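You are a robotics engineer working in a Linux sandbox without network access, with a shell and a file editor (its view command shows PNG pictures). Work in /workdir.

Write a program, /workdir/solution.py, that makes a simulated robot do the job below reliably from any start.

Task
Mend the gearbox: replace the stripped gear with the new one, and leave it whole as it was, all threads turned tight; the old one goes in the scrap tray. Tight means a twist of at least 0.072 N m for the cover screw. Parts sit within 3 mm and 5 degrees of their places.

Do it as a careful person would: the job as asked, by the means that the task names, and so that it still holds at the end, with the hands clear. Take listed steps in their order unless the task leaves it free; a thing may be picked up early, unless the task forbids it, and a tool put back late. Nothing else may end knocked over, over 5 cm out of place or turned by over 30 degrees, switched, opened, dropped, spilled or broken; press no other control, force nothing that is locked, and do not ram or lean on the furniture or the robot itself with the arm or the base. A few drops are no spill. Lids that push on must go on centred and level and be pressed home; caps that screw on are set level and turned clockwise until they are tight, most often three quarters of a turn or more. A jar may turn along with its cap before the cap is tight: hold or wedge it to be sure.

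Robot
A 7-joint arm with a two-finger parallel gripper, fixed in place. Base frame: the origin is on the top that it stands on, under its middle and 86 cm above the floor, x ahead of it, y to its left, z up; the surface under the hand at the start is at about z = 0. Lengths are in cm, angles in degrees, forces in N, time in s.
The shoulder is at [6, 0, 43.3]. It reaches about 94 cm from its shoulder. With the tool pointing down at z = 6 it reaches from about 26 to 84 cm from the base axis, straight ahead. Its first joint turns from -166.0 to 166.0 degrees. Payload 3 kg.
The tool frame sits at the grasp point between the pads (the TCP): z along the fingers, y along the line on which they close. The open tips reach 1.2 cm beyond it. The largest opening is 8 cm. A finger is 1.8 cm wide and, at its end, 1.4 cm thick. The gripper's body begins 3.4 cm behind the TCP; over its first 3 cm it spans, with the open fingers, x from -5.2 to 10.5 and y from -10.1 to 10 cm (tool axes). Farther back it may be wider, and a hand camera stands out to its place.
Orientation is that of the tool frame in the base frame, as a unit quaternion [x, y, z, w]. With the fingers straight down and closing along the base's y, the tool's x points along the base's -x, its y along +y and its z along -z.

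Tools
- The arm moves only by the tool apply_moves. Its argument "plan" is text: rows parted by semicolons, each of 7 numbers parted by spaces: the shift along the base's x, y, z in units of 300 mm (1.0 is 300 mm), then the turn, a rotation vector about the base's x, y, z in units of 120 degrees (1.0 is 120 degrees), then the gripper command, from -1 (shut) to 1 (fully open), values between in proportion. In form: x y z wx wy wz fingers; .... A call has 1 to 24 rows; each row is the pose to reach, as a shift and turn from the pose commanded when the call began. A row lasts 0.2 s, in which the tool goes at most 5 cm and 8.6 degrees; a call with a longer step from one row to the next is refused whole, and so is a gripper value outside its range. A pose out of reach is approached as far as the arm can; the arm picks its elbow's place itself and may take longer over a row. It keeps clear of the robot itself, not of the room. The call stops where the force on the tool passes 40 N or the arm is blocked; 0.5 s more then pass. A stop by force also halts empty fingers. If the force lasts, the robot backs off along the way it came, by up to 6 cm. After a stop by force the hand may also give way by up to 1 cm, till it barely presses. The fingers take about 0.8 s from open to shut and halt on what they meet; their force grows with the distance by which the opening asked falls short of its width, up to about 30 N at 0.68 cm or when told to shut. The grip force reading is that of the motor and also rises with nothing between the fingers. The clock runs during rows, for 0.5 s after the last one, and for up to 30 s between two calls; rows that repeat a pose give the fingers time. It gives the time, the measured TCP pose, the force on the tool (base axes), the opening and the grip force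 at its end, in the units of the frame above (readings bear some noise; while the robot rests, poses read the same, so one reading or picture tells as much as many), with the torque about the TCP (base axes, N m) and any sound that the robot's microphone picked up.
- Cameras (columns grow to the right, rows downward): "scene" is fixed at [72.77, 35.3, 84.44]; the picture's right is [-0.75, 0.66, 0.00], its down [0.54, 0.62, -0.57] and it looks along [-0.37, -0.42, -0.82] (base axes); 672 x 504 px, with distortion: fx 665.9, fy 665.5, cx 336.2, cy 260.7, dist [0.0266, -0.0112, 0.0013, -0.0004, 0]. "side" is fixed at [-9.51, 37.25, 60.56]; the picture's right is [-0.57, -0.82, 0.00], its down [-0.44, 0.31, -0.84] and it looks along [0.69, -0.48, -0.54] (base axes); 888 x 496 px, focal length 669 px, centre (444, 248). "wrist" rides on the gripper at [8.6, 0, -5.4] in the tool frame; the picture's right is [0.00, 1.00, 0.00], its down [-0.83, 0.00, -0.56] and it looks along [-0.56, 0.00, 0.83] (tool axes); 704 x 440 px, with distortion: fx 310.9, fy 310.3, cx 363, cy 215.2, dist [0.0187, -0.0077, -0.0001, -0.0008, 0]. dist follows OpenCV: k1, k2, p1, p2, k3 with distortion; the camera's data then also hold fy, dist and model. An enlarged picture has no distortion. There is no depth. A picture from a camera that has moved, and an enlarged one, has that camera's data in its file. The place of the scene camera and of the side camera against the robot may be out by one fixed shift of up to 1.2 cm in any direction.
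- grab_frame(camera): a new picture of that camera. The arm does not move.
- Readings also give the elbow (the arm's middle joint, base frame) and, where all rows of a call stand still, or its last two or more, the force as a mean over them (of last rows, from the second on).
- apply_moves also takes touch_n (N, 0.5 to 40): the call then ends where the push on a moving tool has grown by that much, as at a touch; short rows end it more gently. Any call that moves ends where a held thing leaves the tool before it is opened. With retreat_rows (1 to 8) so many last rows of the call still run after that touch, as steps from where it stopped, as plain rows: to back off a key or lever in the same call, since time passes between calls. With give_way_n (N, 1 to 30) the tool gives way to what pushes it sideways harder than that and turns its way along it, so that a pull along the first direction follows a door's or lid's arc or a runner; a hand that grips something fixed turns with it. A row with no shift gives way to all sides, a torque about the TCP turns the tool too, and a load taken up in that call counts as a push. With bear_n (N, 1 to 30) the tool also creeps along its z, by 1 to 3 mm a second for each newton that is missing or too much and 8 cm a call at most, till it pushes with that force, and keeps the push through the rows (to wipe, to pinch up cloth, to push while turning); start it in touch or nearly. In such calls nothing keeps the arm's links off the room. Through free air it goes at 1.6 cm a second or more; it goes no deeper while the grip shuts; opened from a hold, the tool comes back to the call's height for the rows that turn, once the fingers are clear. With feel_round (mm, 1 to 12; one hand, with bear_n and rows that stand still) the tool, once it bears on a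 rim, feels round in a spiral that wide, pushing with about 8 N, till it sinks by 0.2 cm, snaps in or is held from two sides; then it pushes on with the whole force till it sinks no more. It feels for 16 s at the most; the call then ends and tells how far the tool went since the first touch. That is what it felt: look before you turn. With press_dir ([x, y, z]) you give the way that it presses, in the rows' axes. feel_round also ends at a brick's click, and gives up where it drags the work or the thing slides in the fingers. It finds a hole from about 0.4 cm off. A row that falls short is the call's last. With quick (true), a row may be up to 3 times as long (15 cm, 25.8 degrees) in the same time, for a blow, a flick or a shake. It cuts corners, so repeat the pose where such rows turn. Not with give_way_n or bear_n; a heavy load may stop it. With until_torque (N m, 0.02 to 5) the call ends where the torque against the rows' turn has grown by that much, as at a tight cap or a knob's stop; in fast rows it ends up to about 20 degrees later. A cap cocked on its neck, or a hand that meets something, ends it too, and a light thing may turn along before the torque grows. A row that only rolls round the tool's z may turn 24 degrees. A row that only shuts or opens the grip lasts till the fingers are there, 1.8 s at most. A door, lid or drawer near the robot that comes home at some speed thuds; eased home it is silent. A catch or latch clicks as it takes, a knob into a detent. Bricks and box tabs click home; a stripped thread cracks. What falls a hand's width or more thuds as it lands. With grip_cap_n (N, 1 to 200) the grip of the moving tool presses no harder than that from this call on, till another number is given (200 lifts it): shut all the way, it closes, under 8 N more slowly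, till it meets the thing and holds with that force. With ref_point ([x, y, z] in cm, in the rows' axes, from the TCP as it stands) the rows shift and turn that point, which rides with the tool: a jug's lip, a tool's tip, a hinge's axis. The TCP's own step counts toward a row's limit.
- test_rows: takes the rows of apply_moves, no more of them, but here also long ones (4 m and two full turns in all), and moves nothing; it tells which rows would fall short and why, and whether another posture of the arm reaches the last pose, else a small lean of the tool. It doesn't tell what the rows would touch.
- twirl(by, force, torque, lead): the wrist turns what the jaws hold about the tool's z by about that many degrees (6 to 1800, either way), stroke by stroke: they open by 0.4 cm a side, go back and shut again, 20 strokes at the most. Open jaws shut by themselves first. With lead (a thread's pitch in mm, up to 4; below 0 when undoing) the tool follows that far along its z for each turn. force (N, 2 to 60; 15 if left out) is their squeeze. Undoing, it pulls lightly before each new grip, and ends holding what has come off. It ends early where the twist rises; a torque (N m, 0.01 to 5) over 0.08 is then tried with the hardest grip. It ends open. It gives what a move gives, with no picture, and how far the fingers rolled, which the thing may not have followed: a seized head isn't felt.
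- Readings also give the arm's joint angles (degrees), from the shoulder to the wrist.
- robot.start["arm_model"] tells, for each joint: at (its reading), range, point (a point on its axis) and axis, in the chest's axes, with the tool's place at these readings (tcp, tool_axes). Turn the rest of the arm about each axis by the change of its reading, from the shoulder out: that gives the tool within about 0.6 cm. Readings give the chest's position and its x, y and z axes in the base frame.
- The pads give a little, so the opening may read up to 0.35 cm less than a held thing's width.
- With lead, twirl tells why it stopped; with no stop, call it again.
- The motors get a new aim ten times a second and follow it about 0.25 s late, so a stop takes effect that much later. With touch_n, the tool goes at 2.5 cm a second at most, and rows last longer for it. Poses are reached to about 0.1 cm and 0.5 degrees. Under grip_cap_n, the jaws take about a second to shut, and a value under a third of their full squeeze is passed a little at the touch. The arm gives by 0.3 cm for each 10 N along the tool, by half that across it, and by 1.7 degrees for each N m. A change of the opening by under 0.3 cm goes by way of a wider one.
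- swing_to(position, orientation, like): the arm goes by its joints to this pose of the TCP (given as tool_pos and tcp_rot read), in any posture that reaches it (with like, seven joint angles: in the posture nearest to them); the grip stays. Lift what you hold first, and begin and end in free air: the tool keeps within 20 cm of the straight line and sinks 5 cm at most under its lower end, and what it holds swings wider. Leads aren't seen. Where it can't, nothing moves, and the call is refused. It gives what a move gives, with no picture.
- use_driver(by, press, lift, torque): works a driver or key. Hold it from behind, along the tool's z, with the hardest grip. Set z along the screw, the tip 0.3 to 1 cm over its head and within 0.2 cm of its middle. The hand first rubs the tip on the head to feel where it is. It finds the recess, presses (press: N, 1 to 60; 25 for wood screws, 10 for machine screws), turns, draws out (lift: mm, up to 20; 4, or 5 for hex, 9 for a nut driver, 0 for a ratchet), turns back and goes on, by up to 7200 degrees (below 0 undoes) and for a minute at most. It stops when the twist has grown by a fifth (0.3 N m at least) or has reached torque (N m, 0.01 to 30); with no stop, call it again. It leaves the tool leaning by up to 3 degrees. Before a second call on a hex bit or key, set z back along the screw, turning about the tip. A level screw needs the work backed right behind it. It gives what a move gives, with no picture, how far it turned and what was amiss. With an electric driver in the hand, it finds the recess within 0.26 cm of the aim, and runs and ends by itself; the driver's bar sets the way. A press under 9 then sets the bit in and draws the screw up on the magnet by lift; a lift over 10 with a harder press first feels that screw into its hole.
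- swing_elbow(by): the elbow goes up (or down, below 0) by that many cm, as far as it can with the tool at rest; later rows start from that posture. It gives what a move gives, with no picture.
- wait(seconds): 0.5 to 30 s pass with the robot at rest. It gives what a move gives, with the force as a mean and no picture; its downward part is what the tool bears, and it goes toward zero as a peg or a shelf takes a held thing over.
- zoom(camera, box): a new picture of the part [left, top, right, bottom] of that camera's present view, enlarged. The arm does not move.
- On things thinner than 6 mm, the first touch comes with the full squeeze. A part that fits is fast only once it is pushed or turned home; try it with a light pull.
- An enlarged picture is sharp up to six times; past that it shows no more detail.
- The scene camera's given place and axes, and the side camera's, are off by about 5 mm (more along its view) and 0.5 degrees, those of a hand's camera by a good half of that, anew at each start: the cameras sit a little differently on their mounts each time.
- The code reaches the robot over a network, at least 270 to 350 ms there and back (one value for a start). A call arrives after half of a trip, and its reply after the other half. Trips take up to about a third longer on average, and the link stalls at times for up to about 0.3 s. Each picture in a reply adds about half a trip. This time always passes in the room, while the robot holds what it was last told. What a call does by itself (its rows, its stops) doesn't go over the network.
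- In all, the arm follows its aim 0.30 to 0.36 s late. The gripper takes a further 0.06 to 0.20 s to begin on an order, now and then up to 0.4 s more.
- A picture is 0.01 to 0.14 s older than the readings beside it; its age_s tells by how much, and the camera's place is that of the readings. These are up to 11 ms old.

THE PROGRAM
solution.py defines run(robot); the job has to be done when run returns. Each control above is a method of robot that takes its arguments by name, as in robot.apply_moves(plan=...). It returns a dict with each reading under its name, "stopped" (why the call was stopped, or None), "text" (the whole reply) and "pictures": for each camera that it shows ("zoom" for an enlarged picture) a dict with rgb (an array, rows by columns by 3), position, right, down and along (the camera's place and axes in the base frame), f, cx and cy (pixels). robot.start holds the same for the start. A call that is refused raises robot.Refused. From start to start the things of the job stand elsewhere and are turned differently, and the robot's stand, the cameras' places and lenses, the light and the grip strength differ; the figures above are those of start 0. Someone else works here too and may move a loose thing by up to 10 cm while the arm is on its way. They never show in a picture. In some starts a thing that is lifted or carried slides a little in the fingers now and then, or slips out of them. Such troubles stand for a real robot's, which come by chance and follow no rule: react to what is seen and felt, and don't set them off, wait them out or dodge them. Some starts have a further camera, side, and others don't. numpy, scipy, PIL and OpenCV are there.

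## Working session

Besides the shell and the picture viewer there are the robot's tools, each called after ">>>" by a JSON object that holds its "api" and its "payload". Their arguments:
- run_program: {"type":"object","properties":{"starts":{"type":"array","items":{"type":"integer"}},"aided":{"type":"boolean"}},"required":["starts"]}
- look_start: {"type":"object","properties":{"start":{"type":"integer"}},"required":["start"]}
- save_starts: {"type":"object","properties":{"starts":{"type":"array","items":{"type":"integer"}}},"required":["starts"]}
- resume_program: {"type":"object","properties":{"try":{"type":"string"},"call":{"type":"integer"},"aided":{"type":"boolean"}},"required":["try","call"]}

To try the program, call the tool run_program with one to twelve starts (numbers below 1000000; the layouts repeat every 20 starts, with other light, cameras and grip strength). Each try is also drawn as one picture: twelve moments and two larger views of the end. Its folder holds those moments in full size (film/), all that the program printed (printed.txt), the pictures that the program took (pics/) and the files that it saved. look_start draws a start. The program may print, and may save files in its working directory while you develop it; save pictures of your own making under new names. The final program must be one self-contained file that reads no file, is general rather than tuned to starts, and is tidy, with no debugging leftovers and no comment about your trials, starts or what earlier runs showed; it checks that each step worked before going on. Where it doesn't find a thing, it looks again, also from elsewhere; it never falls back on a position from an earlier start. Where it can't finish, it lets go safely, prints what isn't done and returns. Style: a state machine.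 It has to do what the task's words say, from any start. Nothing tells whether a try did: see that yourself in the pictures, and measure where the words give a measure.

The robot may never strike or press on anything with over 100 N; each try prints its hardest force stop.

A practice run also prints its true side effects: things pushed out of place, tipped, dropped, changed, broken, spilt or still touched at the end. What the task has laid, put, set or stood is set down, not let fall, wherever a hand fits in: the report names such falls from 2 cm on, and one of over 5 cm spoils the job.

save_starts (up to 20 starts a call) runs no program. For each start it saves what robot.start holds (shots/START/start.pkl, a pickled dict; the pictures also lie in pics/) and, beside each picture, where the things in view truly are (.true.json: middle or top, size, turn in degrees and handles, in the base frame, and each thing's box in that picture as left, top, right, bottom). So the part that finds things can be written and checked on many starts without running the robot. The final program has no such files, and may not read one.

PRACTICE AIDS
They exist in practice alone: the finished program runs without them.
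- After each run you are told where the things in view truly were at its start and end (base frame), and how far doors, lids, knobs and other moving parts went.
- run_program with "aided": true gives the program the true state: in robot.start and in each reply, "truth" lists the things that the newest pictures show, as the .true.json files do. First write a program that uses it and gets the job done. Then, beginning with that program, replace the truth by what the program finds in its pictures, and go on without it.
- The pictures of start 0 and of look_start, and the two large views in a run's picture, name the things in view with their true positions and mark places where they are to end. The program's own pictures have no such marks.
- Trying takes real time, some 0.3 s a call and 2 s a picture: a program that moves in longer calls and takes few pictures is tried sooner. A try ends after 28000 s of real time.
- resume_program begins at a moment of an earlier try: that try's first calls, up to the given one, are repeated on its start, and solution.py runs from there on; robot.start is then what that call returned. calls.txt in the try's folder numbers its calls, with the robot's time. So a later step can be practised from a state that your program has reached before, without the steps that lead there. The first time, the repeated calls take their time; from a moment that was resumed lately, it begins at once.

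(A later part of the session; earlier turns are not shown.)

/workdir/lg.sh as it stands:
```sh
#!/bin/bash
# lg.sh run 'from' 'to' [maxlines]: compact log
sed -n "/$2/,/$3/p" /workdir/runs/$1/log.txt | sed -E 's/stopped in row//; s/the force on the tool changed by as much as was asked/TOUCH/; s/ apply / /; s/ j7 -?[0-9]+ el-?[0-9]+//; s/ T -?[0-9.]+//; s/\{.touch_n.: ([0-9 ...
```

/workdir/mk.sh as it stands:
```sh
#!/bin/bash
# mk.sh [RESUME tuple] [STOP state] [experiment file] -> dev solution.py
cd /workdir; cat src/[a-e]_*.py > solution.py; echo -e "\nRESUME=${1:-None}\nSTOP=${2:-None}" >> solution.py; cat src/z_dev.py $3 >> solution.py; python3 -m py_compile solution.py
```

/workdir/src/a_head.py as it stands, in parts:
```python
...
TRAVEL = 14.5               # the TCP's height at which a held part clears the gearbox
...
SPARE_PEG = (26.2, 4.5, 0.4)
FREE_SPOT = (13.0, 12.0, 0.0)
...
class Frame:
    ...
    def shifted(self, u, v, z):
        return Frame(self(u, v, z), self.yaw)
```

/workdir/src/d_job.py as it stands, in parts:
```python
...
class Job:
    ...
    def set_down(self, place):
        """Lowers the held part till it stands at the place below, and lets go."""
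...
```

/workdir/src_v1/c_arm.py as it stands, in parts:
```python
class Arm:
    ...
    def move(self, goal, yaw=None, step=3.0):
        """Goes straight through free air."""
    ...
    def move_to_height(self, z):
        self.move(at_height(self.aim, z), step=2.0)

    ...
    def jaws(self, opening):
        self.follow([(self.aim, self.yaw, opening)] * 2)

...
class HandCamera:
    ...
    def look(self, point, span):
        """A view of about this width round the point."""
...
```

```bash
cd /workdir; ./mk.sh None None; echo built
```

```text
built
```

>>> {"api": "run_program", "payload": {"starts": [0,30,22,23,14,33,8,9], "aided": true}}

```text
start 0: the program ran to its end; ended at 1121 s after 558 calls; force stops 1, the hardest at 40 N; side effects: none; picture: runs/028_start0/film.png
truly, at the start (base frame, cm): black gear middle [53.7, -4.9, 6.4], turned 180.0 degrees; new gear middle [69.9, -0.4, 1.5], turned 180.0 degrees; brass output gear middle [47.8, -4.9, 8.4], turned 180.0 degrees; gearbox cover middle [50.9, -4.9, 8.9], turned 180.0 degrees; cover screw middle [58.2, -4.9, 8.2], turned -180.0 degrees; cover screw middle [43.6, -4.9, 8.2], turned -180.0 degrees; stripped gear middle [50.9, -4.9, 6.7], turned 180.0 degrees; scrap tray top [25.4, -10.6, 0.4], turned -172.0 degrees; leaflet middle [46.0, -32.2, 13.3], turned -171.0 degrees; scrap tray middle [25.4, -10.6, 1.3], turned -172.0 degrees; cross screwdriver middle [24.6, -0.7, 1.5], turned 175.0 degrees; black wall adapter middle [65.0, -55.3, 17.0], turned 180.0 degrees
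truly, at the end (base frame, cm): black gear middle [53.7, -4.9, 6.4], turned 180.0 degrees; new gear middle [50.9, -4.9, 6.7], turned 177.0 degrees; brass output gear middle [47.8, -4.9, 8.4], turned 180.0 degrees; gearbox cover middle [50.9, -4.9, 8.9], turned 180.0 degrees; cover screw middle [58.2, -4.9, 8.2], turned -179.0 degrees; cover screw middle [43.6, -4.9, 8.2], turned -170.0 degrees; stripped gear middle [27.3, -10.4, 1.5], turned 101.0 degrees; scrap tray top [25.4, -10.6, 0.4], turned -172.0 degrees; leaflet middle [46.0, -32.2, 13.3], turned -171.0 degrees; cross screwdriver middle [24.6, -0.7, 1.5], turned 175.0 degrees
The gearbox is mended.

start 30: the program ran to its end; ended at 1121 s after 565 calls; force stops 0; side effects: none; picture: runs/028_start30/film.png
truly, at the start (base frame, cm): black gear middle [4.9, 58.7, 6.4], turned -90.0 degrees; new gear middle [0.4, 74.9, 1.5], turned -90.0 degrees; brass output gear middle [4.9, 52.8, 8.4], turned -90.0 degrees; gearbox cover middle [4.9, 55.9, 8.9], turned -90.0 degrees; cover screw middle [4.9, 63.2, 8.2], turned -90.0 degrees; cover screw middle [4.9, 48.6, 8.2], turned -90.0 degrees; stripped gear middle [4.9, 55.9, 6.7], turned -90.0 degrees; scrap tray top [9.7, 30.3, 0.4], turned -59.0 degrees; black tool tray middle [32.5, 11.6, 3.0], turned -90.0 degrees; leaflet middle [36.4, 52.0, 13.3], turned -104.0 degrees; orange desoldering pump middle [33.5, 6.6, 1.5], turned -82.0 degrees; scrap tray middle [9.7, 30.3, 1.3], turned -59.0 degrees
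truly, at the end (base frame, cm): black gear middle [4.9, 58.7, 6.4], turned -90.0 degrees; new gear middle [4.9, 55.9, 6.7], turned -90.0 degrees; brass output gear middle [4.9, 52.8, 8.4], turned -62.0 degrees; gearbox cover middle [4.9, 55.9, 8.9], turned -89.0 degrees; cover screw middle [4.9, 63.2, 8.2], turned -73.0 degrees; cover screw middle [4.9, 48.6, 8.2], turned -86.0 degrees; stripped gear middle [8.9, 32.1, 1.5], turned -176.0 degrees; scrap tray top [9.7, 30.3, 0.4], turned -59.0 degrees; leaflet middle [36.4, 52.0, 13.3], turned -104.0 degrees
The gearbox is mended.

start 22: the program ran to its end; ended at 1026 s after 521 calls; force stops 0; side effects: none; picture: runs/028_start22/film.png
truly, at the start (base frame, cm): black gear middle [53.7, -4.9, 6.4], turned 180.0 degrees; new gear middle [69.9, -0.4, 1.5], turned 180.0 degrees; brass output gear middle [47.8, -4.9, 8.4], turned 180.0 degrees; gearbox cover middle [50.9, -4.9, 8.9], turned 180.0 degrees; cover screw middle [58.2, -4.9, 8.2], turned -180.0 degrees; cover screw middle [43.6, -4.9, 8.2], turned -180.0 degrees; stripped gear middle [50.9, -4.9, 6.7], turned 180.0 degrees; scrap tray top [30.8, -13.6, 0.4], turned 171.0 degrees; cross screwdriver middle [29.2, 0.2, 1.5], turned -163.0 degrees
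truly, at the end (base frame, cm): black gear middle [53.7, -4.9, 6.4], turned 180.0 degrees; new gear middle [50.9, -4.9, 6.7], turned 172.0 degrees; brass output gear middle [47.8, -4.9, 8.4], turned -180.0 degrees; gearbox cover middle [50.9, -4.9, 8.9], turned -180.0 degrees; cover screw middle [58.2, -4.9, 8.2], turned -173.0 degrees; cover screw middle [43.6, -4.9, 8.2], turned -172.0 degrees; stripped gear middle [28.6, -12.9, 1.5], turned 89.0 degrees; scrap tray top [30.8, -13.6, 0.4], turned 171.0 degrees; leaflet middle [46.7, -32.2, 13.3], turned 178.0 degrees; cross screwdriver middle [29.2, 0.2, 1.5], turned -163.0 degrees; scrap tray middle [30.8, -13.6, 1.3], turned 171.0 degrees
The gearbox is mended.

start 23: the program ran to its end; ended at 1042 s after 531 calls; force stops 0; side effects: none; picture: runs/028_start23/film.png
truly, at the start (base frame, cm): black gear middle [48.7, -4.9, 6.4], turned 180.0 degrees; new gear middle [64.9, -0.4, 1.5], turned 180.0 degrees; brass output gear middle [42.8, -4.9, 8.4], turned 180.0 degrees; gearbox cover middle [45.9, -4.9, 8.9], turned 180.0 degrees; cover screw middle [53.2, -4.9, 8.2], turned 180.0 degrees; cover screw middle [38.6, -4.9, 8.2], turned 180.0 degrees; stripped gear middle [45.9, -4.9, 6.7], turned 180.0 degrees; scrap tray top [26.0, -7.8, 0.4], turned -180.0 degrees; leaflet middle [56.2, -30.4, 13.3], turned 177.0 degrees; scrap tray middle [26.0, -7.8, 1.3], turned -180.0 degrees; cross screwdriver middle [22.9, 2.7, 1.5], turned 170.0 degrees
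truly, at the end (base frame, cm): black gear middle [48.7, -4.9, 6.4], turned 180.0 degrees; new gear middle [45.9, -4.9, 6.7], turned 179.0 degrees; brass output gear middle [42.8, -4.9, 8.4], turned 180.0 degrees; gearbox cover middle [45.9, -4.9, 8.9], turned 180.0 degrees; cover screw middle [53.2, -4.9, 8.2], turned -166.0 degrees; cover screw middle [38.6, -4.9, 8.2], turned -171.0 degrees; stripped gear middle [27.9, -8.9, 1.5], turned 77.0 degrees; scrap tray top [26.0, -7.8, 0.4], turned -180.0 degrees; leaflet middle [56.2, -30.4, 13.3], turned 177.0 degrees; scrap tray middle [26.0, -7.8, 1.3], turned -180.0 degrees; cross screwdriver middle [22.9, 2.7, 1.5], turned 170.0 degrees
The gearbox is mended.

start 14: the program ran to its end; ended at 1073 s after 526 calls; force stops 0; side effects: none; picture: runs/028_start14/film.png
truly, at the start (base frame, cm): black gear middle [58.7, -4.9, 6.4], turned 180.0 degrees; new gear middle [74.9, -0.4, 1.5], turned 180.0 degrees; brass output gear middle [52.8, -4.9, 8.4], turned 180.0 degrees; gearbox cover middle [55.9, -4.9, 8.9], turned 180.0 degrees; cover screw middle [63.2, -4.9, 8.2], turned 180.0 degrees; cover screw middle [48.6, -4.9, 8.2], turned 180.0 degrees; stripped gear middle [55.9, -4.9, 6.7], turned 180.0 degrees; scrap tray top [38.2, -4.9, 0.4], turned 87.0 degrees; leaflet middle [56.3, -25.8, 13.3], turned 179.0 degrees; scrap tray middle [38.2, -4.9, 1.3], turned 87.0 degrees; cross screwdriver middle [35.5, 7.4, 1.5], turned -176.0 degrees; black tool tray middle [11.6, -32.5, 3.0], turned 180.0 degrees; black wall adapter middle [70.0, -55.3, 17.0], turned 180.0 degrees
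truly, at the end (base frame, cm): black gear middle [58.7, -4.9, 6.4], turned 180.0 degrees; new gear middle [55.9, -4.9, 6.7], turned 178.0 degrees; brass output gear middle [52.8, -4.9, 8.4], turned 180.0 degrees; gearbox cover middle [55.9, -4.9, 8.9], turned 180.0 degrees; cover screw middle [63.2, -4.9, 8.2], turned -179.0 degrees; cover screw middle [48.6, -4.9, 8.2], turned -176.0 degrees; stripped gear middle [37.6, -3.0, 1.5], turned 169.0 degrees; scrap tray top [38.2, -4.9, 0.4], turned 87.0 degrees; leaflet middle [56.3, -25.8, 13.3], turned 179.0 degrees; scrap tray middle [38.2, -4.9, 1.3], turned 87.0 degrees; cross screwdriver middle [35.5, 7.4, 1.5], turned -176.0 degrees
The gearbox is mended.

start 33: the program ran to its end; ended at 1050 s after 539 calls; force stops 0; side effects: none; picture: runs/028_start33/film.png
truly, at the start (base frame, cm): black gear middle [48.7, -4.9, 6.4], turned 180.0 degrees; new gear middle [64.9, -0.4, 1.5], turned 180.0 degrees; brass output gear middle [42.8, -4.9, 8.4], turned 180.0 degrees; gearbox cover middle [45.9, -4.9, 8.9], turned 180.0 degrees; cover screw middle [53.2, -4.9, 8.2], turned 180.0 degrees; cover screw middle [38.6, -4.9, 8.2], turned 180.0 degrees; stripped gear middle [45.9, -4.9, 6.7], turned 180.0 degrees; scrap tray top [24.8, -10.1, 0.4], turned 141.0 degrees; leaflet middle [55.9, -27.1, 13.3], turned 177.0 degrees; scrap tray middle [24.8, -10.1, 1.3], turned 141.0 degrees; black tool tray middle [1.6, -32.5, 3.0], turned 180.0 degrees
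truly, at the end (base frame, cm): black gear middle [48.7, -4.9, 6.4], turned 180.0 degrees; new gear middle [45.9, -4.9, 6.7], turned 174.0 degrees; brass output gear middle [42.8, -4.9, 8.4], turned 178.0 degrees; gearbox cover middle [45.9, -4.9, 8.9], turned -179.0 degrees; cover screw middle [53.2, -4.9, 8.2], turned 175.0 degrees; cover screw middle [38.6, -4.9, 8.2], turned -172.0 degrees; stripped gear middle [26.8, -11.3, 1.5], turned 99.0 degrees; scrap tray top [24.8, -10.1, 0.4], turned 141.0 degrees; leaflet middle [55.9, -27.1, 13.3], turned 177.0 degrees; scrap tray middle [24.8, -10.1, 1.3], turned 141.0 degrees; cross screwdriver middle [25.3, 10.4, 1.5], turned 173.0 degrees
The gearbox is mended.

start 8: the program ran to its end; ended at 1102 s after 544 calls; force stops 0; side effects: none; picture: runs/028_start8/film.png
truly, at the start (base frame, cm): black gear middle [38.7, -4.9, 6.4], turned 180.0 degrees; new gear middle [54.9, -0.4, 1.5], turned 180.0 degrees; brass output gear middle [32.8, -4.9, 8.4], turned 180.0 degrees; gearbox cover middle [35.9, -4.9, 8.9], turned 180.0 degrees; cover screw middle [43.2, -4.9, 8.2], turned 180.0 degrees; cover screw middle [28.6, -4.9, 8.2], turned 180.0 degrees; stripped gear middle [35.9, -4.9, 6.7], turned 180.0 degrees; scrap tray top [21.0, -13.0, 0.4], turned 103.0 degrees; leaflet middle [39.7, -34.7, 13.3], turned -171.0 degrees; black wall adapter middle [50.0, -55.3, 17.0], turned 180.0 degrees; scrap tray middle [21.0, -13.0, 1.3], turned 103.0 degrees; cross screwdriver middle [24.3, 4.6, 1.5], turned 160.0 degrees
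truly, at the end (base frame, cm): black gear middle [38.7, -4.9, 6.4], turned 180.0 degrees; new gear middle [35.9, -4.9, 6.7], turned 179.0 degrees; brass output gear middle [32.8, -4.9, 8.4], turned 180.0 degrees; gearbox cover middle [35.9, -4.9, 8.9], turned -180.0 degrees; cover screw middle [43.2, -4.9, 8.2], turned -173.0 degrees; cover screw middle [28.6, -4.9, 8.2], turned -170.0 degrees; stripped gear middle [20.6, -15.8, 1.5], turned 85.0 degrees; scrap tray top [21.0, -13.0, 0.4], turned 103.0 degrees; cross screwdriver middle [24.3, 4.6, 1.5], turned 160.0 degrees; leaflet middle [39.7, -34.7, 13.3], turned -171.0 degrees; scrap tray middle [21.0, -13.0, 1.3], turned 103.0 degrees
The gearbox is mended.

start 9: the program ran to its end; ended at 1124 s after 535 calls; force stops 0; side effects: none; picture: runs/028_start9/film.png
truly, at the start (base frame, cm): black gear middle [4.9, 58.7, 6.4], turned -90.0 degrees; new gear middle [0.4, 74.9, 1.5], turned -90.0 degrees; brass output gear middle [4.9, 52.8, 8.4], turned -90.0 degrees; gearbox cover middle [4.9, 55.9, 8.9], turned -90.0 degrees; cover screw middle [4.9, 63.2, 8.2], turned -90.0 degrees; cover screw middle [4.9, 48.6, 8.2], turned -90.0 degrees; stripped gear middle [4.9, 55.9, 6.7], turned -90.0 degrees; scrap tray top [9.5, 36.4, 0.4], turned -72.0 degrees; cross screwdriver middle [-10.4, 42.1, 1.5], turned -87.0 degrees; scrap tray middle [9.5, 36.4, 1.3], turned -72.0 degrees; leaflet middle [29.0, 61.6, 13.3], turned -95.0 degrees
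truly, at the end (base frame, cm): black gear middle [4.9, 58.7, 6.4], turned -90.0 degrees; new gear middle [4.9, 55.9, 6.7], turned -90.0 degrees; brass output gear middle [4.9, 52.8, 8.4], turned -61.0 degrees; gearbox cover middle [4.9, 55.9, 8.9], turned -89.0 degrees; cover screw middle [4.9, 63.2, 8.2], turned -78.0 degrees; cover screw middle [4.9, 48.6, 8.2], turned -83.0 degrees; stripped gear middle [10.0, 34.1, 1.5], turned -175.0 degrees; scrap tray top [9.5, 36.4, 0.4], turned -72.0 degrees; leaflet middle [29.0, 61.6, 13.3], turned -95.0 degrees; cross screwdriver middle [-10.4, 42.1, 1.5], turned -87.0 degrees; scrap tray middle [9.5, 36.4, 1.3], turned -72.0 degrees
The gearbox is mended.
```

```bash
cd /workdir; for s in 0 30 22 23 14 33 8 9; do echo "-- $s"; grep -E "GRIP|PROBE|!!|^find|poses|grip_cap" runs/028_start$s/log.txt | cut -c1-110 | tr '\n' ';' | sed -E 's/ +/ /g; s/PROBE //g; s/GRIP //g'; echo; done
```

```text
-- 0
cover slide 0.03 turn -0.48 fit 0.36;brass gear slide 0.56 turn 0.00 fit 0.41;find stripped gear 0.69 [-0.21 -0.03 0. ] 0.00;find new gear 0.75 [-0.02 0. 0. ] 0.00;new gear slide 0.73 turn 0.00 fit 0.27;new gear slide 0.14 turn 0.00 fit 0.11;find brass gear 0.62 [-0.09 0.05 0. ] 0.00;brass gear slide 0.07 turn 0.00 fit 0.37;brass gear slide 0.01 turn 0.00 fit 0.41;find cover 0.61 [-0.03 -0.09 0. ] 0.41;cover slide -0.05 turn 0.21 fit 0.39;seated [-20];plain [-5];topcheck [-4];top [-1];seated [-24];plain [-14];topcheck [-14];top [-10];!! The gearbox is mended.;
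-- 30
cover slide -0.03 turn -0.48 fit 0.39;brass gear slide -0.04 turn 0.00 fit 0.43;find stripped gear 0.67 [-0. -0.02 0. ] 0.00;find new gear 0.76 [-0.02 -0. 0. ] 0.00;new gear slide 0.14 turn 0.00 fit 0.30;new gear slide 0.10 turn 0.00 fit 0.20;find brass gear 0.60 [ 0.22 -0.33 0. ] 0.00;brass gear slide 0.14 turn 0.00 fit 0.37;brass gear slide 0.05 turn 0.00 fit 0.38;find cover 0.57 [ 0.11 -0.2 0. ] 0.76;cover slide 0.03 turn 0.00 fit 0.44;seated [-27];plain [-21];topcheck [-20];top [-17];seated [-16];plain [-13];topcheck [-11];top [-4];!! The gearbox is mended.;
-- 22
cover slide 0.05 turn -0.69 fit 0.38;brass gear slide 0.50 turn 0.00 fit 0.41;find stripped gear 0.74 [-0. -0.05 0. ] 0.00;find new gear 0.75 [-0.03 -0. 0. ] 0.00;new gear slide 0.73 turn 0.00 fit 0.32;new gear slide 0.05 turn 0.00 fit 0.16;find brass gear 0.66 [-0.03 -0.02 0. ] 0.00;brass gear slide 0.09 turn 0.00 fit 0.39;brass gear slide 0.05 turn 0.00 fit 0.45;find cover 0.63 [-0.03 0.13 0. ] 0.00;cover slide 0.03 turn -0.21 fit 0.42;seated [-36];plain [-11];topcheck [-10];top [-7];seated [-22];plain [-11];topcheck [-11];top [-8];!! The gearbox is mended.;
-- 23
cover slide 0.03 turn -0.83 fit 0.36;brass gear slide 0.46 turn 0.00 fit 0.41;find stripped gear 0.69 [-0.01 0.05 0. ] 0.00;find new gear 0.75 [-0.02 -0.02 0. ] 0.00;new gear slide 0.56 turn 0.00 fit 0.27;new gear slide -0.09 turn 0.00 fit 0.13;find brass gear 0.60 [-0. 0.04 0. ] 0.00;brass gear slide 0.03 turn 0.00 fit 0.37;brass gear slide -0.07 turn 0.00 fit 0.44;find cover 0.60 [-0.04 0.05 0. ] 0.48;cover slide 0.07 turn 0.00 fit 0.38;seated [-28];plain [-17];topcheck [-17];top [-14];seated [-19];plain [-11];topcheck [-11];top [-9];!! The gearbox is mended.;
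-- 14
cover slide 0.02 turn -0.21 fit 0.40;brass gear slide 0.50 turn 0.00 fit 0.44;find stripped gear 0.75 [0.01 0.04 0. ] 0.00;find new gear 0.75 [-0.05 0.05 0. ] 0.00;new gear slide 0.60 turn 0.00 fit 0.24;new gear slide 0.09 turn 0.00 fit 0.13;find brass gear 0.54 [-0.09 -0. 0. ] 0.00;brass gear slide 0.12 turn 0.00 fit 0.36;brass gear slide 0.07 turn 0.00 fit 0.44;find cover 0.62 [-0.05 0.05 0. ] -0.21;cover slide 0.10 turn 0.35 fit 0.40;seated [-16];plain [-11];topcheck [-9];top [-1];seated [-22];plain [-18];topcheck [-14];top [-4];!! The gearbox is mended.;
-- 33
cover slide -0.02 turn -0.76 fit 0.37;brass gear slide 0.56 turn 0.00 fit 0.44;find stripped gear 0.69 [0.02 0.02 0. ] 0.00;find new gear 0.75 [-0. 0.02 0. ] 0.00;new gear slide 0.60 turn 0.00 fit 0.32;new gear slide 0.06 turn 0.00 fit 0.09;find brass gear 0.58 [-0.03 0.03 0. ] 0.00;brass gear slide 0.09 turn 0.00 fit 0.36;brass gear slide 0.09 turn 0.00 fit 0.43;find cover 0.61 [-0.09 0.02 0. ] 0.35;cover slide -0.02 turn 0.69 fit 0.41;seated [-32];plain [2];topcheck [3];top [5];seated [-26];plain [-10];topcheck [-10];top [-8];!! The gearbox is mended.;
-- 8
cover slide 0.10 turn 0.76 fit 0.39;brass gear slide 0.56 turn 0.00 fit 0.43;find stripped gear 0.77 [ 0.15 -0.02 0. ] 0.00;find new gear 0.76 [-0.03 -0. 0. ] 0.00;new gear slide 0.53 turn 0.00 fit 0.32;new gear slide -0.02 turn 0.00 fit 0.12;find brass gear 0.61 [-0.05 -0.05 0. ] 0.00;brass gear slide 0.03 turn 0.00 fit 0.41;brass gear slide 0.01 turn 0.00 fit 0.48;find cover 0.58 [-0.02 -0. 0. ] -0.89;cover slide 0.00 turn -0.48 fit 0.46;seated [-24];plain [-8];topcheck [-8];top [-7];seated [-42];plain [-12];topcheck [-12];top [-10];!! The gearbox is mended.;
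-- 9
cover slide -0.12 turn -0.48 fit 0.38;brass gear slide -0.23 turn 0.00 fit 0.42;find stripped gear 0.72 [ 0.04 -0.02 0. ] 0.00;find new gear 0.75 [-0.02 0.02 0. ] 0.00;new gear slide 0.00 turn 0.00 fit 0.38;new gear slide 0.02 turn 0.00 fit 0.27;find brass gear 0.63 [ 0.58 -0.02 0. ] 0.00;brass gear slide 0.09 turn 0.00 fit 0.39;brass gear slide 0.05 turn 0.00 fit 0.37;find cover 0.62 [0.57 0.02 0. ] 1.03;cover slide -0.02 turn -0.41 fit 0.39;seated [-41];plain [-19];topcheck [-17];top [-12];seated [-22];plain [-14];topcheck [-14];top [-7];!! The gearbox is mended.;
```

View /workdir/runs/028_start0/film.png

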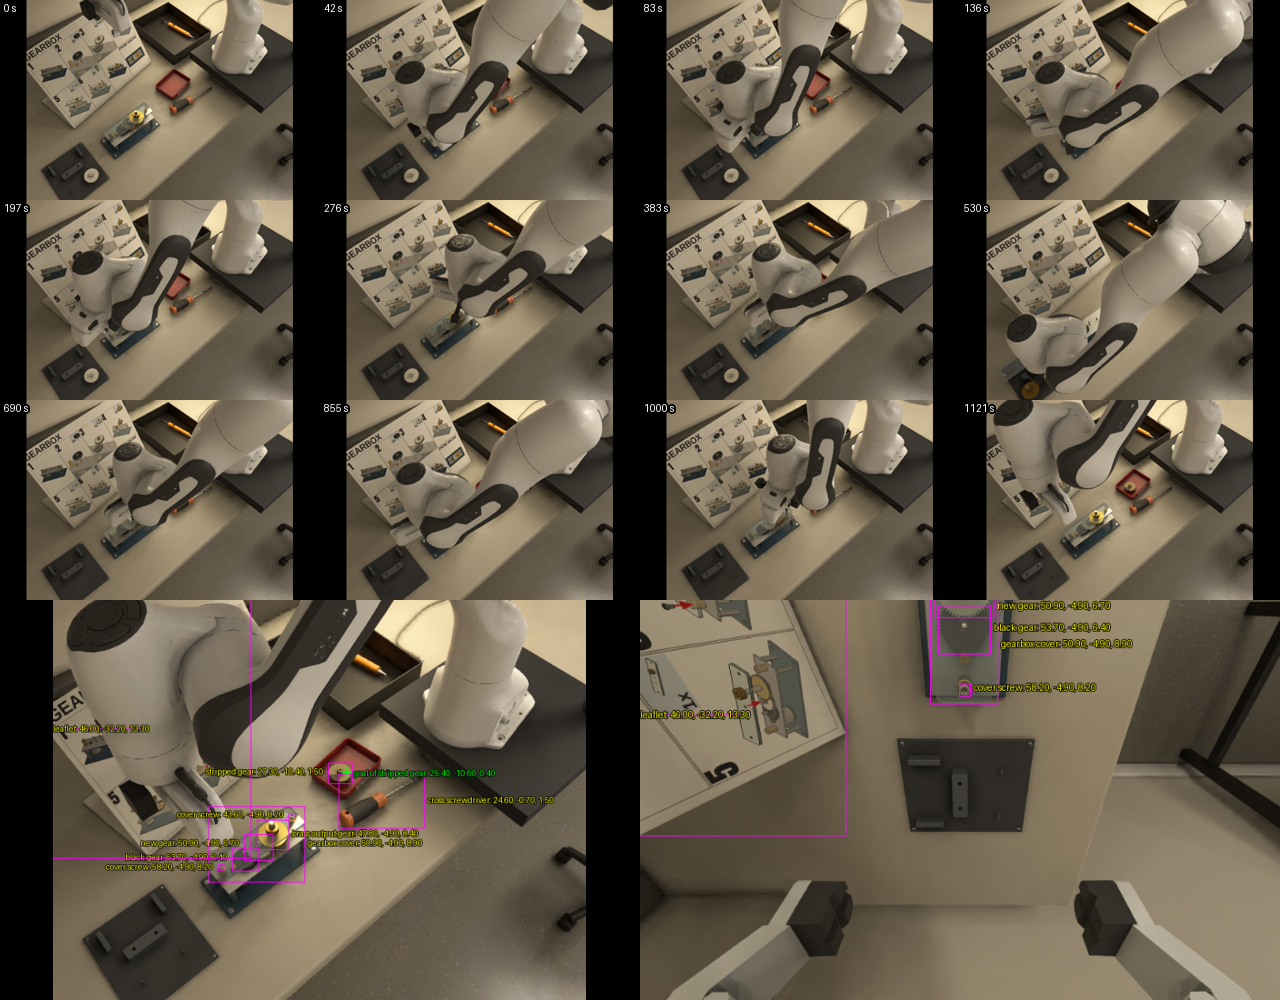

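```bash
cd /workdir; grep -n -B6 -A6 -E "passed|40 N|limit" runs/028_start0/log.txt | grep -v truth | cut -c1-230 | head -40
```

```text
726-  542 1093.4 apply  [-7.34 -0.06 11.08] y39 j7 -85 el8 F [0.7, -0.3, -0.3] T -0.03 w 1.74 0.00  
727-  543 1094.8 apply  [-7.29  0.04 11.16] y80 j7 -119 el4 F [-0.8, 0.4, 0.1] T 0.02 w 1.74 0.00  
728-  544 1096.5 apply  [-7.3   0.02 11.15] y80 j7 -119 el4 F [0.2, -0.6, -0.6] T -0.02 w 0.00 21.30  
729-  545 1097.9 apply  [-7.31  0.16 10.92] y80 j7 -119 el4 F [0.7, -0.5, 0.7] T -0.02 w 0.00 21.70  
730-  546 1099.3 apply  [-7.22 -0.06 11.04] y80 j7 -119 el4 F [0.6, 0.1, 0.2] T -0.01 w 0.00 21.10  
731-  547 1100.8 apply  [-7.3   0.02 11.04] y80 j7 -119 el4 F [0.0, 0.2, -0.4] T 0.00 w 0.00 21.50  
732:  548 1104.0 apply {'touch_n': 3} [-7.33  0.03 10.24] y80 j7 -121 el4 F [0.3, 1.4, 1.5] T -0.05 w 0.00 0.10 stopped in row 12: the force on the tool passed its limit at 40 N (the readings are from after the stop) 
733-  549 1106.6 apply {'bear_n': 30} [-7.3   0.02 10.22] y80 j7 -121 el3 F [-6.0, 0.3, 28.3] T -0.01 w 0.00 0.10  
734-  550 1108.2 apply {'bear_n': 30, 'until_torque': 0.08} [-7.21 -0.06 10.23] y57 j7 -103 el4 F [-0.5, -0.8, 2.0] T 0.03 w 0.00 0.00 stopped in row 2: the torque grew by the amount asked 
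735-  551 zoom {'camera': 'wrist'}
736-PROBE topcheck [-14]
737-  552 1110.6 apply {'bear_n': 30} [-7.2  -0.36 10.21] y-9 j7 -46 el9 F [-5.1, -6.0, 30.5] T 0.02 w 0.00 0.00  
```

```bash
cd /workdir; W=170 ./lg.sh 028_start0 '== lift the brass' '== fit the cover' 150 | grep -vE "^ ?[0-9]+ zoom" | cut -c1-150
```

```text
== lift the brass gear call 199
 200 411.8 [19.5 -5.32 14.3 ] y-90 F [0.4, -0.1, -0.7] w 3.45 0.10 
 201 415.4 [-3.06 0.14 14.38] y-0 F [-0.4, 0.4, 0.1] w 3.45 0.00 
 truth scrap tra [-25.5 -5.7 1.3] y8 t0
 202 417.1 [-3.05 0.12 14.38] y0 F [0.7, 0.3, 0.2] w 2.26 0.10 
 203 419.9 t5 [-3.07 -0.04 10.38] y0 F [0.3, 0.7, 0.8] w 2.26 0.00 
 204 421.4 [-3.08 -0.03 10.5 ] y0 F [-0.4, 0.0, -0.3] w 2.26 0.20 
 205 424.9 t3 [-3.22 -0.15 8.94] y0 F [0.1, -0.1, 0.4] w 2.26 0.40 13: TOUCH 
 206 426.4 [-3.09 -0.14 9.02] y0 F [0.6, -0.7, 0.5] w 2.26 0.20 
 207 428.2 [-3.13 -0.06 8.99] y-0 F [-0.8, 3.8, 0.0] w 0.98 29.60 
 208 431.2 t15 [-3.23 -0.19 11.36] y-0 F [-0.1, 0.4, -1.5] w 0.98 29.90 
 truth brass out [-3.2 -0.2 10.8] y-0 t0
== park the brass gear call 208
 210 433.2 [-3.09 -0.01 14.59] y-0 F [0.7, 0.4, -1.7] w 0.98 29.80 
 truth brass out [-3.1 -0. 14. ] y-0 t0
 211 436.5 [26.08 4.68 14.59] y0 F [0.1, 0.6, -0.9] w 0.98 29.80 
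 truth brass out [26.1 4.7 14. ] y-0 t0
GRIP brass gear slide 0.56 turn 0.00 fit 0.41
 213 438.7 [26.11 4.54 14.57] y0 F [-0.1, -0.4, -0.7] w 0.98 30.70 
 truth brass out [26.1 4.6 14. ] y-0 t0
 214 442.9 t4 [26.23 4.35 6.68] y0 F [0.7, 0.5, -0.3] w 0.98 29.90 
 truth brass out [26.2 4.4 6.1] y-0 t0
 215 444.3 [26.2 4.36 6.74] y0 F [-0.8, -0.5, -1.1] w 0.98 30.00 
 truth brass out [26.2 4.4 6.2] y-0 t0
 216 445.8 [26.21 4.49 6.91] y0 F [-0.4, 0.2, -1.8] w 0.98 30.00 
 truth brass out [26.2 4.5 6.3] y-0 t0
 217 449.6 t3 [26.2 4.54 5.05] y0 F [0.4, -0.5, -1.6] w 0.98 30.00 14: TOUCH 
 truth brass out [26.2 4.6 4.5] y-0 t0
 218 456.3 {'bear_n': 4, 'feel_round': 3} [26.11 4.5 3.82] y0 F [1.1, -1.2, 0.0] w 0.98 29.40 3: SANK {'': [-0.13, -0.03, 0.01]}
 truth brass out [26.1 4.5 3.2] y-0 t1
 219 458.4 [26.12 4.49 3.82] y0 F [0.0, -0.5, 1.0] w 2.29 0.00 
 truth brass out [26.2 4.5 3.2] y-0 t0
 220 459.8 [26.12 4.35 4.19] y0 F [0.3, -0.8, -0.6] w 2.29 0.10 
 221 462.0 t3 [26.14 4.43 3.73] y0 F [0.0, 1.7, -0.4] w 2.29 0.10 7: TOUCH 
 222 464.4 [26.13 4.61 14.63] y0 F [-0.3, -0.1, -0.5] w 2.29 0.10 
== lift the stripped gear call 222
 223 467.5 [ 0.03 -0.37 14.57] y0 F [-0.8, -0.1, -0.6] w 2.29 0.10 
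 truth scrap tra [-25.5 -5.7 1.3] y8 t0
 224 469.0 [ 0.04 -0.37 14.57] y0 F [-0.6, 0.6, 0.3] w 2.29 0.10 
 225 472.0 t5 [-0.05 0.03 9.69] y0 F [-0.7, 0.1, -0.1] w 2.29 0.20 
 226 473.4 [-0. 0.11 9.69] y0 F [-0.4, 0.2, 1.0] w 2.29 0.10 
 227 476.8 t3 [0.03 0.09 8.22] y0 F [0.6, 0.8, 1.7] w 2.29 0.00 12: TOUCH 
 228 478.1 [0.04 0.11 8.33] y0 F [1.0, 0.0, 0.7] w 2.29 0.10 
 229 480.0 [0.02 0.01 8.34] y-0 F [0.5, -2.8, 0.0] w 0.91 30.00 
 truth stripped [-0. -0. 6.7] y1 t1
 230 483.8 t15 [-0.03 -0.03 11.72] y-0 F [-0.1, -0.3, 0.4] w 0.91 29.60 
 truth stripped [-0. -0. 10.1] y1 t1
== scrap the stripped gear call 230
 231 488.0 [ 0.06 0.11 14.52] y-0 F [0.2, -0.7, 0.1] w 0.91 30.00 
 truth stripped [ 0.1 0.1 12.9] y1 t0
 232 491.8 [-22.87 -8.76 14.6 ] y-90 F [-0.4, -0.1, -0.3] w 0.91 29.80 
 truth stripped [-22.9 -8.7 13. ] y-88 t1
tray Frame(origin=array([ 25.16, -10.88, 0. ]), yaw=9.0, lean=0.0) 0.97
pose [-23.58 -5.65 0.4 ] -80.00 [5.94 2.05]
 235 494.6 [-22.85 -8.78 14.61] y-80 F [0.1, -0.5, -1.0] w 0.91 29.50 
 truth stripped [-22.8 -8.7 13. ] y-79 t0
 236 496.1 [-23.47 -5.8 11.02] y-80 F [0.1, -0.1, 0.0] w 0.91 29.70 
 truth stripped [-23.4 -5.8 9.4] y-79 t0
 237 499.9 t4 [-23.66 -5.68 4.19] y-80 F [-0.7, 0.1, -0.2] w 0.91 29.50 
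 truth stripped [-23.7 -5.7 2.6] y-79 t0
 238 501.4 [-23.61 -5.76 4.3 ] y-80 F [0.7, 0.5, -0.5] w 0.91 29.40 
 truth stripped [-23.6 -5.7 2.7] y-79 t0
 239 502.9 [-23.58 -5.6 4.31] y-80 F [0.1, 0.4, 0.4] w 0.91 29.80 
 truth stripped [-23.6 -5.6 2.7] y-79 t0
 240 505.8 t4 [-23.6 -5.5 3.11] y-80 F [0.3, 0.0, -0.4] w 0.91 30.30 10: TOUCH 
 truth stripped [-23.6 -5.5 1.5] y-79 t0
 241 507.7 [-23.6 -5.5 3.11] y-80 F [0.8, 0.5, -0.1] w 2.22 0.10 
 242 509.6 [-23.69 -5.63 11.17] y-80 F [-0.1, 0.4, -0.2] w 2.22 0.20 
 243 511.2 [-22.85 -8.85 14.6 ] y-80 F [-0.9, 0.1, 0.0] w 2.22 0.00 
 244 512.9 [-22.26 -7.9 14.49] y-90 F [-0.2, 0.7, 0.3] w 2.22 0.10 
tray Frame(origin=array([ 25.16, -10.88, 0. ]), yaw=9.0, lean=0.0) 0.82
 246 515.4 [-21.58 -6.49 14.46] y-90 F [0.6, 0.5, -0.2] w 2.22 0.00 
find stripped gear 0.69 [-0.21 -0.03 0. ] 0.00
== fetch the new gear call 247
 248 520.3 [19.02 4.26 14.49] y-0 F [-0.4, -0.6, 0.0] w 2.22 0.00 
find new gear 0.75 [-0.02 0. 0. ] 0.00
pose [19. 4.5 0.4] 10.00 [0.94 8.97]
 251 523.1 [18.98 4.43 14.59] y10 F [-0.5, 0.3, 0.5] w 2.22 0.10 
 252 524.5 [18.98 4.43 14.59] y10 F [0.1, -0.5, 0.3] w 2.22 0.20 
 253 529.8 t5 [18.94 4.56 4.48] y10 F [-0.2, -1.0, -0.3] w 2.22 0.00 
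 254 531.2 [18.93 4.56 4.48] y10 F [0.0, -0.6, 0.0] w 2.22 0.00 
 255 534.6 t3 [19.1 4.57 3.03] y10 F [0.4, -0.9, 0.2] w 2.22 0.00 12: TOUCH 
 256 536.0 [19.11 4.58 3.15] y10 F [-0.3, -1.0, -0.5] w 2.22 0.00 
 257 537.9 [19.12 4.57 3.17] y10 F [0.3, -0.8, 0.3] w 0.90 29.80 
 truth new gear [19. 4.5 1.5] y-1 t1
 258 541.8 t15 [18.89 4.65 6.48] y10 F [1.2, 0.9, 0.0] w 0.89 29.60 
 truth new gear [18.8 4.6 4.8] y-2 t2
== fit the new gear call 258
 truth new gear [18.8 4.6 4.8] y-2 t1
GRIP new gear slide 0.73 turn 0.00 fit 0.27
 260 543.9 [18.87 4.63 7.19] y10 F [-0.2, 0.1, -0.1] w 0.89 31.00 
 truth new gear [18.8 4.6 5.6] y-2 t1
 261 546.1 [13.01 12.27 7.35] y10 F [-0.1, 0.4, -0.1] w 0.89 29.50 
 truth new gear [12.9 12.3 5.7] y-2 t1; scrap tra [-25.5 -5.7 1.3] y8 t0
 262 548.2 [13.11 12.11 14.5 ] y10 F [0.3, -0.4, 0.5] w 0.89 29.70 
 truth new gear [13. 12.1 12.9] y-2 t1
 263 550.6 [-0.06 0.11 14.63] y10 F [0.1, -0.3, -0.5] w 0.89 30.20 
 truth new gear [-0.1 0.1 13. ] y-2 t1
GRIP new gear slide 0.14 turn 0.00 fit 0.11
 265 552.7 [ 0.03 0.09 14.61] y10 F [-0.2, 0.0, -0.3] w 0.89 30.30 
 truth new gear [-0.1 -0. 13. ] y-2 t1
 266 554.9 t4 [-0.06 -0.11 11.98] y10 F [-0.3, 0.2, -0.8] w 0.89 29.90 
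 truth new gear [-0.1 -0.1 10.4] y-2 t1
 267 556.4 [-0.04 -0.06 11.88] y10 F [0.0, -0.9, 0.0] w 0.89 30.10 
 truth new gear [-0.1 -0.1 10.3] y-2 t1
 268 557.9 [ 0.05 -0.12 11.99] y10 F [-0.8, -0.6, 0.6] w 0.89 30.30 
 truth new gear [-0. -0.1 10.4] y-2 t1
 269 559.2 [-0.02 -0.06 11.98] y10 F [0.9, 0.8, -0.1] w 0.89 30.00 
 truth new gear [-0.1 -0.1 10.4] y-2 t1
 270 561.4 t3 [ 0.08 0.11 11.13] y10 F [-0.2, 0.3, 0.6] w 0.89 30.70 7: TOUCH 
 truth new gear [-0. 0.1 9.5] y-2 t1
 271 568.8 {'bear_n': 4, 'feel_round': 3} [ 0.14 -0.02 8.34] y10 F [-0.3, 0.6, 0.0] w 0.89 30.20 3: SANK {'': [0.06, -0.13, -2.79]}
 truth new gear [-0. -0. 6.7] y-3 t1
 272 570.3 [ 0.14 -0.02 8.33] y10 F [0.4, 0.0, 0.3] w 2.27 0.00 
 truth new gear [-0. -0. 6.7] y-3 t0
 273 571.7 [ 0.15 -0.01 8.75] y10 F [0.2, 0.0, -1.7] w 2.27 0.00 
 274 573.8 t3 [ 0.18 -0.04 8.22] y10 F [0.3, 0.3, -0.6] w 2.26 0.10 6: TOUCH 
 275 575.8 [ 0.09 -0.11 14.36] y10 F [0.0, 0.6, 1.0] w 2.27 0.10 
== fetch the brass gear call 275
 276 578.8 [26.32 4.7 14.57] y0 F [-0.4, 0.5, -0.3] w 2.27 0.00 
find brass gear 0.62 [-0.09 0.05 0. ] 0.00
pose [26.2 4.5 0.4] 0.00 [7.42 9.4 ]
 279 581.4 [26.26 4.65 14.46] y0 F [-0.4, -0.5, 0.0] w 2.27 0.00 
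 280 582.8 [26.26 4.65 14.47] y0 F [-0.3, 0.2, 0.7] w 2.27 0.20 
 281 587.6 t5 [26.22 4.39 5.16] y0 F [-0.3, 0.4, 0.1] w 2.27 0.10 
 282 589.1 [26.22 4.38 5.18] y0 F [0.0, 0.3, 0.3] w 2.27 0.00 
 283 590.5 [26.28 4.44 5.17] y0 F [0.7, 0.3, 0.3] w 2.27 0.10 
 284 594.0 t3 [26.18 4.52 3.73] y0 F [-0.1, 0.3, 1.1] w 2.26 0.10 13: TOUCH 
 285 595.5 [26.17 4.54 3.81] y0 F [-0.1, 0.8, -0.3] w 2.27 0.10 
 286 597.2 [26.18 4.53 3.81] y0 F [-0.2, 0.2, 0.6] w 0.96 30.10 
 287 600.3 t15 [26.1 4.52 6.1 ] y0 F [-0.8, 0.5, -1.1] w 0.96 30.50 
 truth brass out [26.1 4.5 5.5] y-0 t0
== fit the brass gear call 287
GRIP brass gear slide 0.07 turn 0.00 fit 0.37
 289 602.4 [26.15 4.58 6.28] y0 F [-0.5, -1.1, -1.3] w 0.96 30.20 
 truth brass out [26.2 4.6 5.6] y-0 t0
 290 605.2 [13. 12.04 6.38] y0 F [-0.9, -0.4, -1.3] w 0.96 30.10 
 truth brass out [13. 12.1 5.7] y-0 t0; scrap tra [-25.5 -5.7 1.3] y8 t0
 291 607.4 [13. 11.99 14.37] y0 F [-0.6, 0.4, -0.5] w 0.96 29.90 
 truth brass out [13. 12. 13.7] y-0 t0
 292 610.1 [-2.93 0.03 14.42] y0 F [-1.8, -0.2, -2.0] w 0.96 29.80 
```

```bash
cd /workdir; cat > xa.py <<'EOF'

THEN = 'fetch the brass gear'
def experiment(job):
    arm, b = job.arm, job.bench
    arm.move(b(*FREE_SPOT[:2], 7))
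    job.set_down(b.shifted(*FREE_SPOT))
    job.brass.place = b.shifted(*SPARE_PEG)
    arm.move_to_height(10)
    arm.move(b(13, 14.5, 10)); arm.jaws(0)
    arm.move(b(13, 14.5, 6.0))
    arm.move(b(13.3, 12.0, 6.0), step=0.3)
    arm.move_to_height(TRAVEL); arm.jaws(2.3)
    job.camera.look(b(13, 12, 2), 20)
EOF
./mk.sh "('028_start0',287)" "'fit the brass gear'" xa.py
```

```text
(no output)
```

>>> {"api": "resume_program", "payload": {"try": "028_start0", "call": 287, "aided": true}}

```text
start 0: the program ran to its end; ended at 768 s after 74 calls; force stops 1, the hardest at 40 N; side effects: none; picture: runs/029_start0/film.png
truly, at the start (base frame, cm): black gear middle [53.7, -4.9, 6.4], turned 180.0 degrees; new gear middle [69.9, -0.4, 1.5], turned 180.0 degrees; brass output gear middle [47.8, -4.9, 8.4], turned 180.0 degrees; gearbox cover middle [50.9, -4.9, 8.9], turned 180.0 degrees; cover screw middle [58.2, -4.9, 8.2], turned -180.0 degrees; cover screw middle [43.6, -4.9, 8.2], turned -180.0 degrees; stripped gear middle [50.9, -4.9, 6.7], turned 180.0 degrees; scrap tray top [25.4, -10.6, 0.4], turned -172.0 degrees; leaflet middle [46.0, -32.2, 13.3], turned -171.0 degrees; scrap tray middle [25.4, -10.6, 1.3], turned -172.0 degrees; cross screwdriver middle [24.6, -0.7, 1.5], turned 175.0 degrees; black wall adapter middle [65.0, -55.3, 17.0], turned 180.0 degrees
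truly, at the end (base frame, cm): black gear middle [53.7, -4.9, 6.4], turned 180.0 degrees; new gear middle [50.9, -4.9, 6.7], turned 178.0 degrees; brass output gear middle [47.8, -4.9, 8.4], turned -108.0 degrees; gearbox cover middle [73.5, -10.3, 2.7], turned 180.0 degrees; cover screw middle [80.9, -10.4, 2.0], turned -147.0 degrees; cover screw middle [66.3, -10.4, 2.0], turned -146.0 degrees; stripped gear middle [27.3, -10.3, 1.5], turned 103.0 degrees; scrap tray top [25.4, -10.6, 0.4], turned -172.0 degrees; leaflet middle [46.0, -32.2, 13.3], turned -171.0 degrees; cross screwdriver middle [24.6, -0.7, 1.5], turned 175.0 degrees
Trouble: a move was stopped (out of reach).
The gearbox is mended.
```

```bash
cd /workdir; W=200 ./lg.sh 029_start0 '== fetch the brass' 'XXX' 130 | grep -vE "^ ?[0-9]+ zoom" | sed -E 's/; scrap tra.*//'; ls runs/029_start0/pics | head -30
```

```text
== fetch the brass gear call 300
 301 622.1 [26.13 4.58 14.82] y-0 F [-0.2, 0.2, -0.2] w 2.31 0.00 
find brass gear 0.14 [0. 1.22 0. ] 0.00
 303 626.0 [26.38 4.54 14.35] y60 F [0.0, 0.3, -0.5] w 2.31 0.10 
find brass gear 0.21 [1.03 0.32 0. ] 0.00
 305 632.3 [26.27 4.62 14.44] y-100 F [0.0, 0.6, -0.2] w 2.31 0.10 
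 307 636.9 [26.36 4.56 14.55] y0 F [0.4, 1.2, 0.4] w 2.31 0.20 
 309 641.6 [26.31 4.59 14.59] y100 F [1.2, -0.7, 0.4] w 2.31 0.10 
poses brass gear [20.31 -5.16 0.2 ] y-0.0 0.13; [13.52 11.58 0.4 ] y-66.0 0.35; [20.91 -4.89 3.4 ] y91.3 0.27;
 311 651.9 [15.41 9.79 14.61] y-78 F [0.1, -0.1, 0.0] w 2.31 0.00 
 312 653.7 [14. 10.46 14.51] y-100 F [0.0, 0.4, -0.1] w 2.31 0.10 
 truth scrap tra [-25.5 -5.7 1.3] y8 t0
 314 658.4 [14.05 10.45 14.52] y-0 F [1.3, -0.2, -0.8] w 2.31 0.00 
 316 663.0 [14.03 10.46 14.54] y100 F [-0.6, 0.2, 0.1] w 2.31 0.00 
poses brass gear [13.94 10.34 0.61] y-0.0 0.23; [13.45 11.56 0.36] y-67.3 0.48; [14.26 7.67 3.82] y94.1 0.25;
pose [14.09 10.05 2.63] -157.25 [ 3.94 13.72]
 319 674.3 [14.01 10.07 14.42] y-77 F [-0.9, -1.0, 1.4] w 2.31 0.10 
 320 678.0 [14.09 10.11 14.51] y-157 F [0.1, -1.1, -0.3] w 2.31 0.00 
 321 679.9 [14.07 10.08 14.49] y-157 F [0.1, -1.1, 0.3] w 5.19 0.00 
 322 684.2 t5 [14.09 10.18 6.67] y-157 F [0.7, 1.0, -0.1] w 5.19 0.00 
 323 685.7 [14.09 10.01 6.7 ] y-157 F [0.0, 0.4, 0.2] w 5.19 0.10 
 324 688.7 t5 [14.12 10.1 5.25] y-157 F [-0.7, -0.5, -0.1] w 5.19 0.00 
 325 692.2 [13.68 11.24 5.34] y-157 F [0.4, 0.0, 0.3] w 1.02 0.20 
 truth brass out [13.6 11.2 2.8] y3 t1
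 326 693.8 [13.68 11.24 5.32] y-157 F [0.1, -0.2, -0.7] w 2.22 0.00 
 truth brass out [13.6 11.2 2.8] y3 t0
 327 695.8 [13.51 11.33 11.97] y-157 F [-0.8, 0.3, -0.3] w 2.22 0.00 {'out of reach, approached as far as the arm can': 'row 4 (row 4: joint 7 at its end (1 is at the shoulder); short by 0.9 cm and 0.
!! Trouble: a move was stopped (out of reach).
 328 697.8 [13.58 11.39 11.95] y-156 F [0.6, 0.3, -0.1] w 3.21 0.10 
 329 699.2 [13.56 11.37 13.51] y-156 F [-0.1, 0.0, -0.2] w 3.21 0.10 
== fetch the brass gear call 329
 330 700.7 [13.51 11.44 14.56] y-156 F [-0.4, 0.7, 0.1] w 3.21 0.10 
 331 704.4 [13.51 11.54 14.34] y-66 F [-0.5, -0.1, 0.0] w 3.21 0.00 
find brass gear 0.62 [ 0.2 -0.04 0. ] 0.00
pose [13.49 11.36 0.2 ] -67.25 [ 1.66 17.66]
 334 706.9 [13.48 11.32 14.32] y-66 F [0.3, 0.0, 0.0] w 3.21 0.00 
 335 708.5 [13.47 11.33 14.46] y-66 F [-0.7, -0.8, 0.9] w 2.21 0.00 
 336 713.4 t5 [13.42 11.26 4.99] y-66 F [-1.3, -0.1, -0.5] w 2.21 0.00 
 337 714.8 [13.48 11.33 5.01] y-66 F [0.0, 0.1, 0.3] w 2.21 0.00 
 338 718.5 t3 [13.56 11.29 3.32] y-66 F [0.6, 0.3, 0.6] w 2.21 0.10 14: TOUCH 
 339 719.9 [13.5 11.34 3.43] y-66 F [0.8, 0.1, 0.5] w 2.21 0.00 
 340 721.7 [13.49 11.33 3.42] y-66 F [-0.6, -0.2, -0.1] w 0.95 29.90 
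 341 724.7 t15 [13.44 11.37 5.77] y-66 F [0.3, 0.2, -2.4] w 0.95 29.80 
 truth brass out [13.5 11.2 5.2] y3 t0
== fit the brass gear call 341
GRIP brass gear slide 0.35 turn 0.00 fit 0.49
 343 726.8 [13.47 11.44 6.56] y-66 F [-0.1, 0.3, -0.7] w 0.95 30.00 
 truth brass out [13.6 11.3 5.9] y3 t0
 344 728.2 [13.02 11.97 6.57] y-66 F [-0.5, -0.3, -1.4] w 0.95 29.80 
 truth brass out [13.1 11.8 5.9] y3 t0
 345 730.2 [12.98 11.85 14.55] y-66 F [-0.5, 0.2, -1.6] w 0.95 29.80 
 truth brass out [13.1 11.7 14. ] y3 t0
 346 733.2 [-3.24 -0.02 14.59] y1 F [-0.1, 0.5, -0.5] w 0.95 30.10 
 truth brass out [-3. -0. 14.] y71 t0
GRIP brass gear slide 0.24 turn 0.00 fit 0.46
 348 735.5 [-3.13 -0.08 14.57] y1 F [0.4, -0.3, -0.9] w 0.95 29.80 
 truth brass out [-2.9 -0.1 13.9] y71 t0
 349 737.8 t4 [-3.02 -0.01 11.75] y1 F [0.5, -0.2, -1.2] w 0.95 30.10 
 truth brass out [-2.8 -0. 11.1] y71 t0
 350 739.2 [-3.03 -0.01 11.75] y1 F [-0.1, 0.2, -1.3] w 0.95 30.10 
 351 740.8 [-3.18 0.09 11.78] y1 F [0.6, 0.6, -0.6] w 0.95 30.30 
 truth brass out [-3. 0.1 11.2] y71 t0
 352 742.2 [-3.09 0.05 11.73] y1 F [-0.5, -0.2, -0.9] w 0.95 30.10 
 truth brass out [-2.9 0.1 11.1] y71 t0
 353 745.1 t3 [-2.95 -0.09 10.82] y1 F [0.0, 0.1, 0.0] w 0.94 30.30 10: TOUCH 
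 truth brass out [-2.7 -0.1 10.2] y71 t0
 354 754.2 {'bear_n': 4, 'feel_round': 3} [-3.32 -0.04 9.04] y1 F [1.6, -1.1, 0.6] w 0.94 30.00 3: SANK {'': [-0.31, 0.02, -1.79]}
 truth brass out [-3.1 -0. 8.4] y72 t1
 355 755.6 [-3.36 -0.04 9.09] y1 F [-0.5, -0.1, -0.5] w 2.24 0.10 
 truth brass out [-3.1 -0. 8.4] y72 t0
 356 757.1 [-3.32 -0.03 9.43] y1 F [-0.7, -0.4, -0.7] w 2.24 0.00 
 357 759.3 t3 [-3.24 -0.07 8.94] y1 F [-0.5, -0.7, 0.2] w 2.28 0.10 6: TOUCH 
 358 761.1 [-3.42 -0.08 14.58] y1 F [0.5, -0.8, 0.3] w 2.26 0.00 
 359 763.4 [10.21 -0.17 14.42] y0 F [0.6, 0.6, -0.2] w 2.26 0.10 
 360 766.0 [10.08 -0.01 27.91] y0 F [0.7, -0.3, -0.1] w 2.26 0.00 
 361 768.0 [10.08 0.01 27.91] y0 F [0.1, 0.5, 0.2] w 7.99 0.00 
!! The gearbox is mended.
348_zoom.json
348_zoom.png
350_zoom.json
350_zoom.png
352_zoom.json
352_zoom.png
355_zoom.json
355_zoom.png
357_zoom.json
357_zoom.png
359_zoom.json
359_zoom.png
362_zoom.json
362_zoom.png
364_zoom.json
364_zoom.png
366_zoom.json
366_zoom.png
383_zoom.json
383_zoom.png
393_zoom.json
393_zoom.png
398_zoom.json
398_zoom.png
```

```bash
cd /workdir; grep -n -B2 -A2 -E "passed" runs/029_start0/log.txt | cut -c1-200; W=160 ./lg.sh 029_start0 '== find the' '== fetch the brass' 40 | grep -vE "^ ?[0-9]+ zoom" | sed -E 's/; scrap tra.*//'; grep -c . runs/029_start0/calls.txt; grep -n -i "force" runs/029_start0/calls.txt | head -5 | cut -c1-200
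```

```text
361
```

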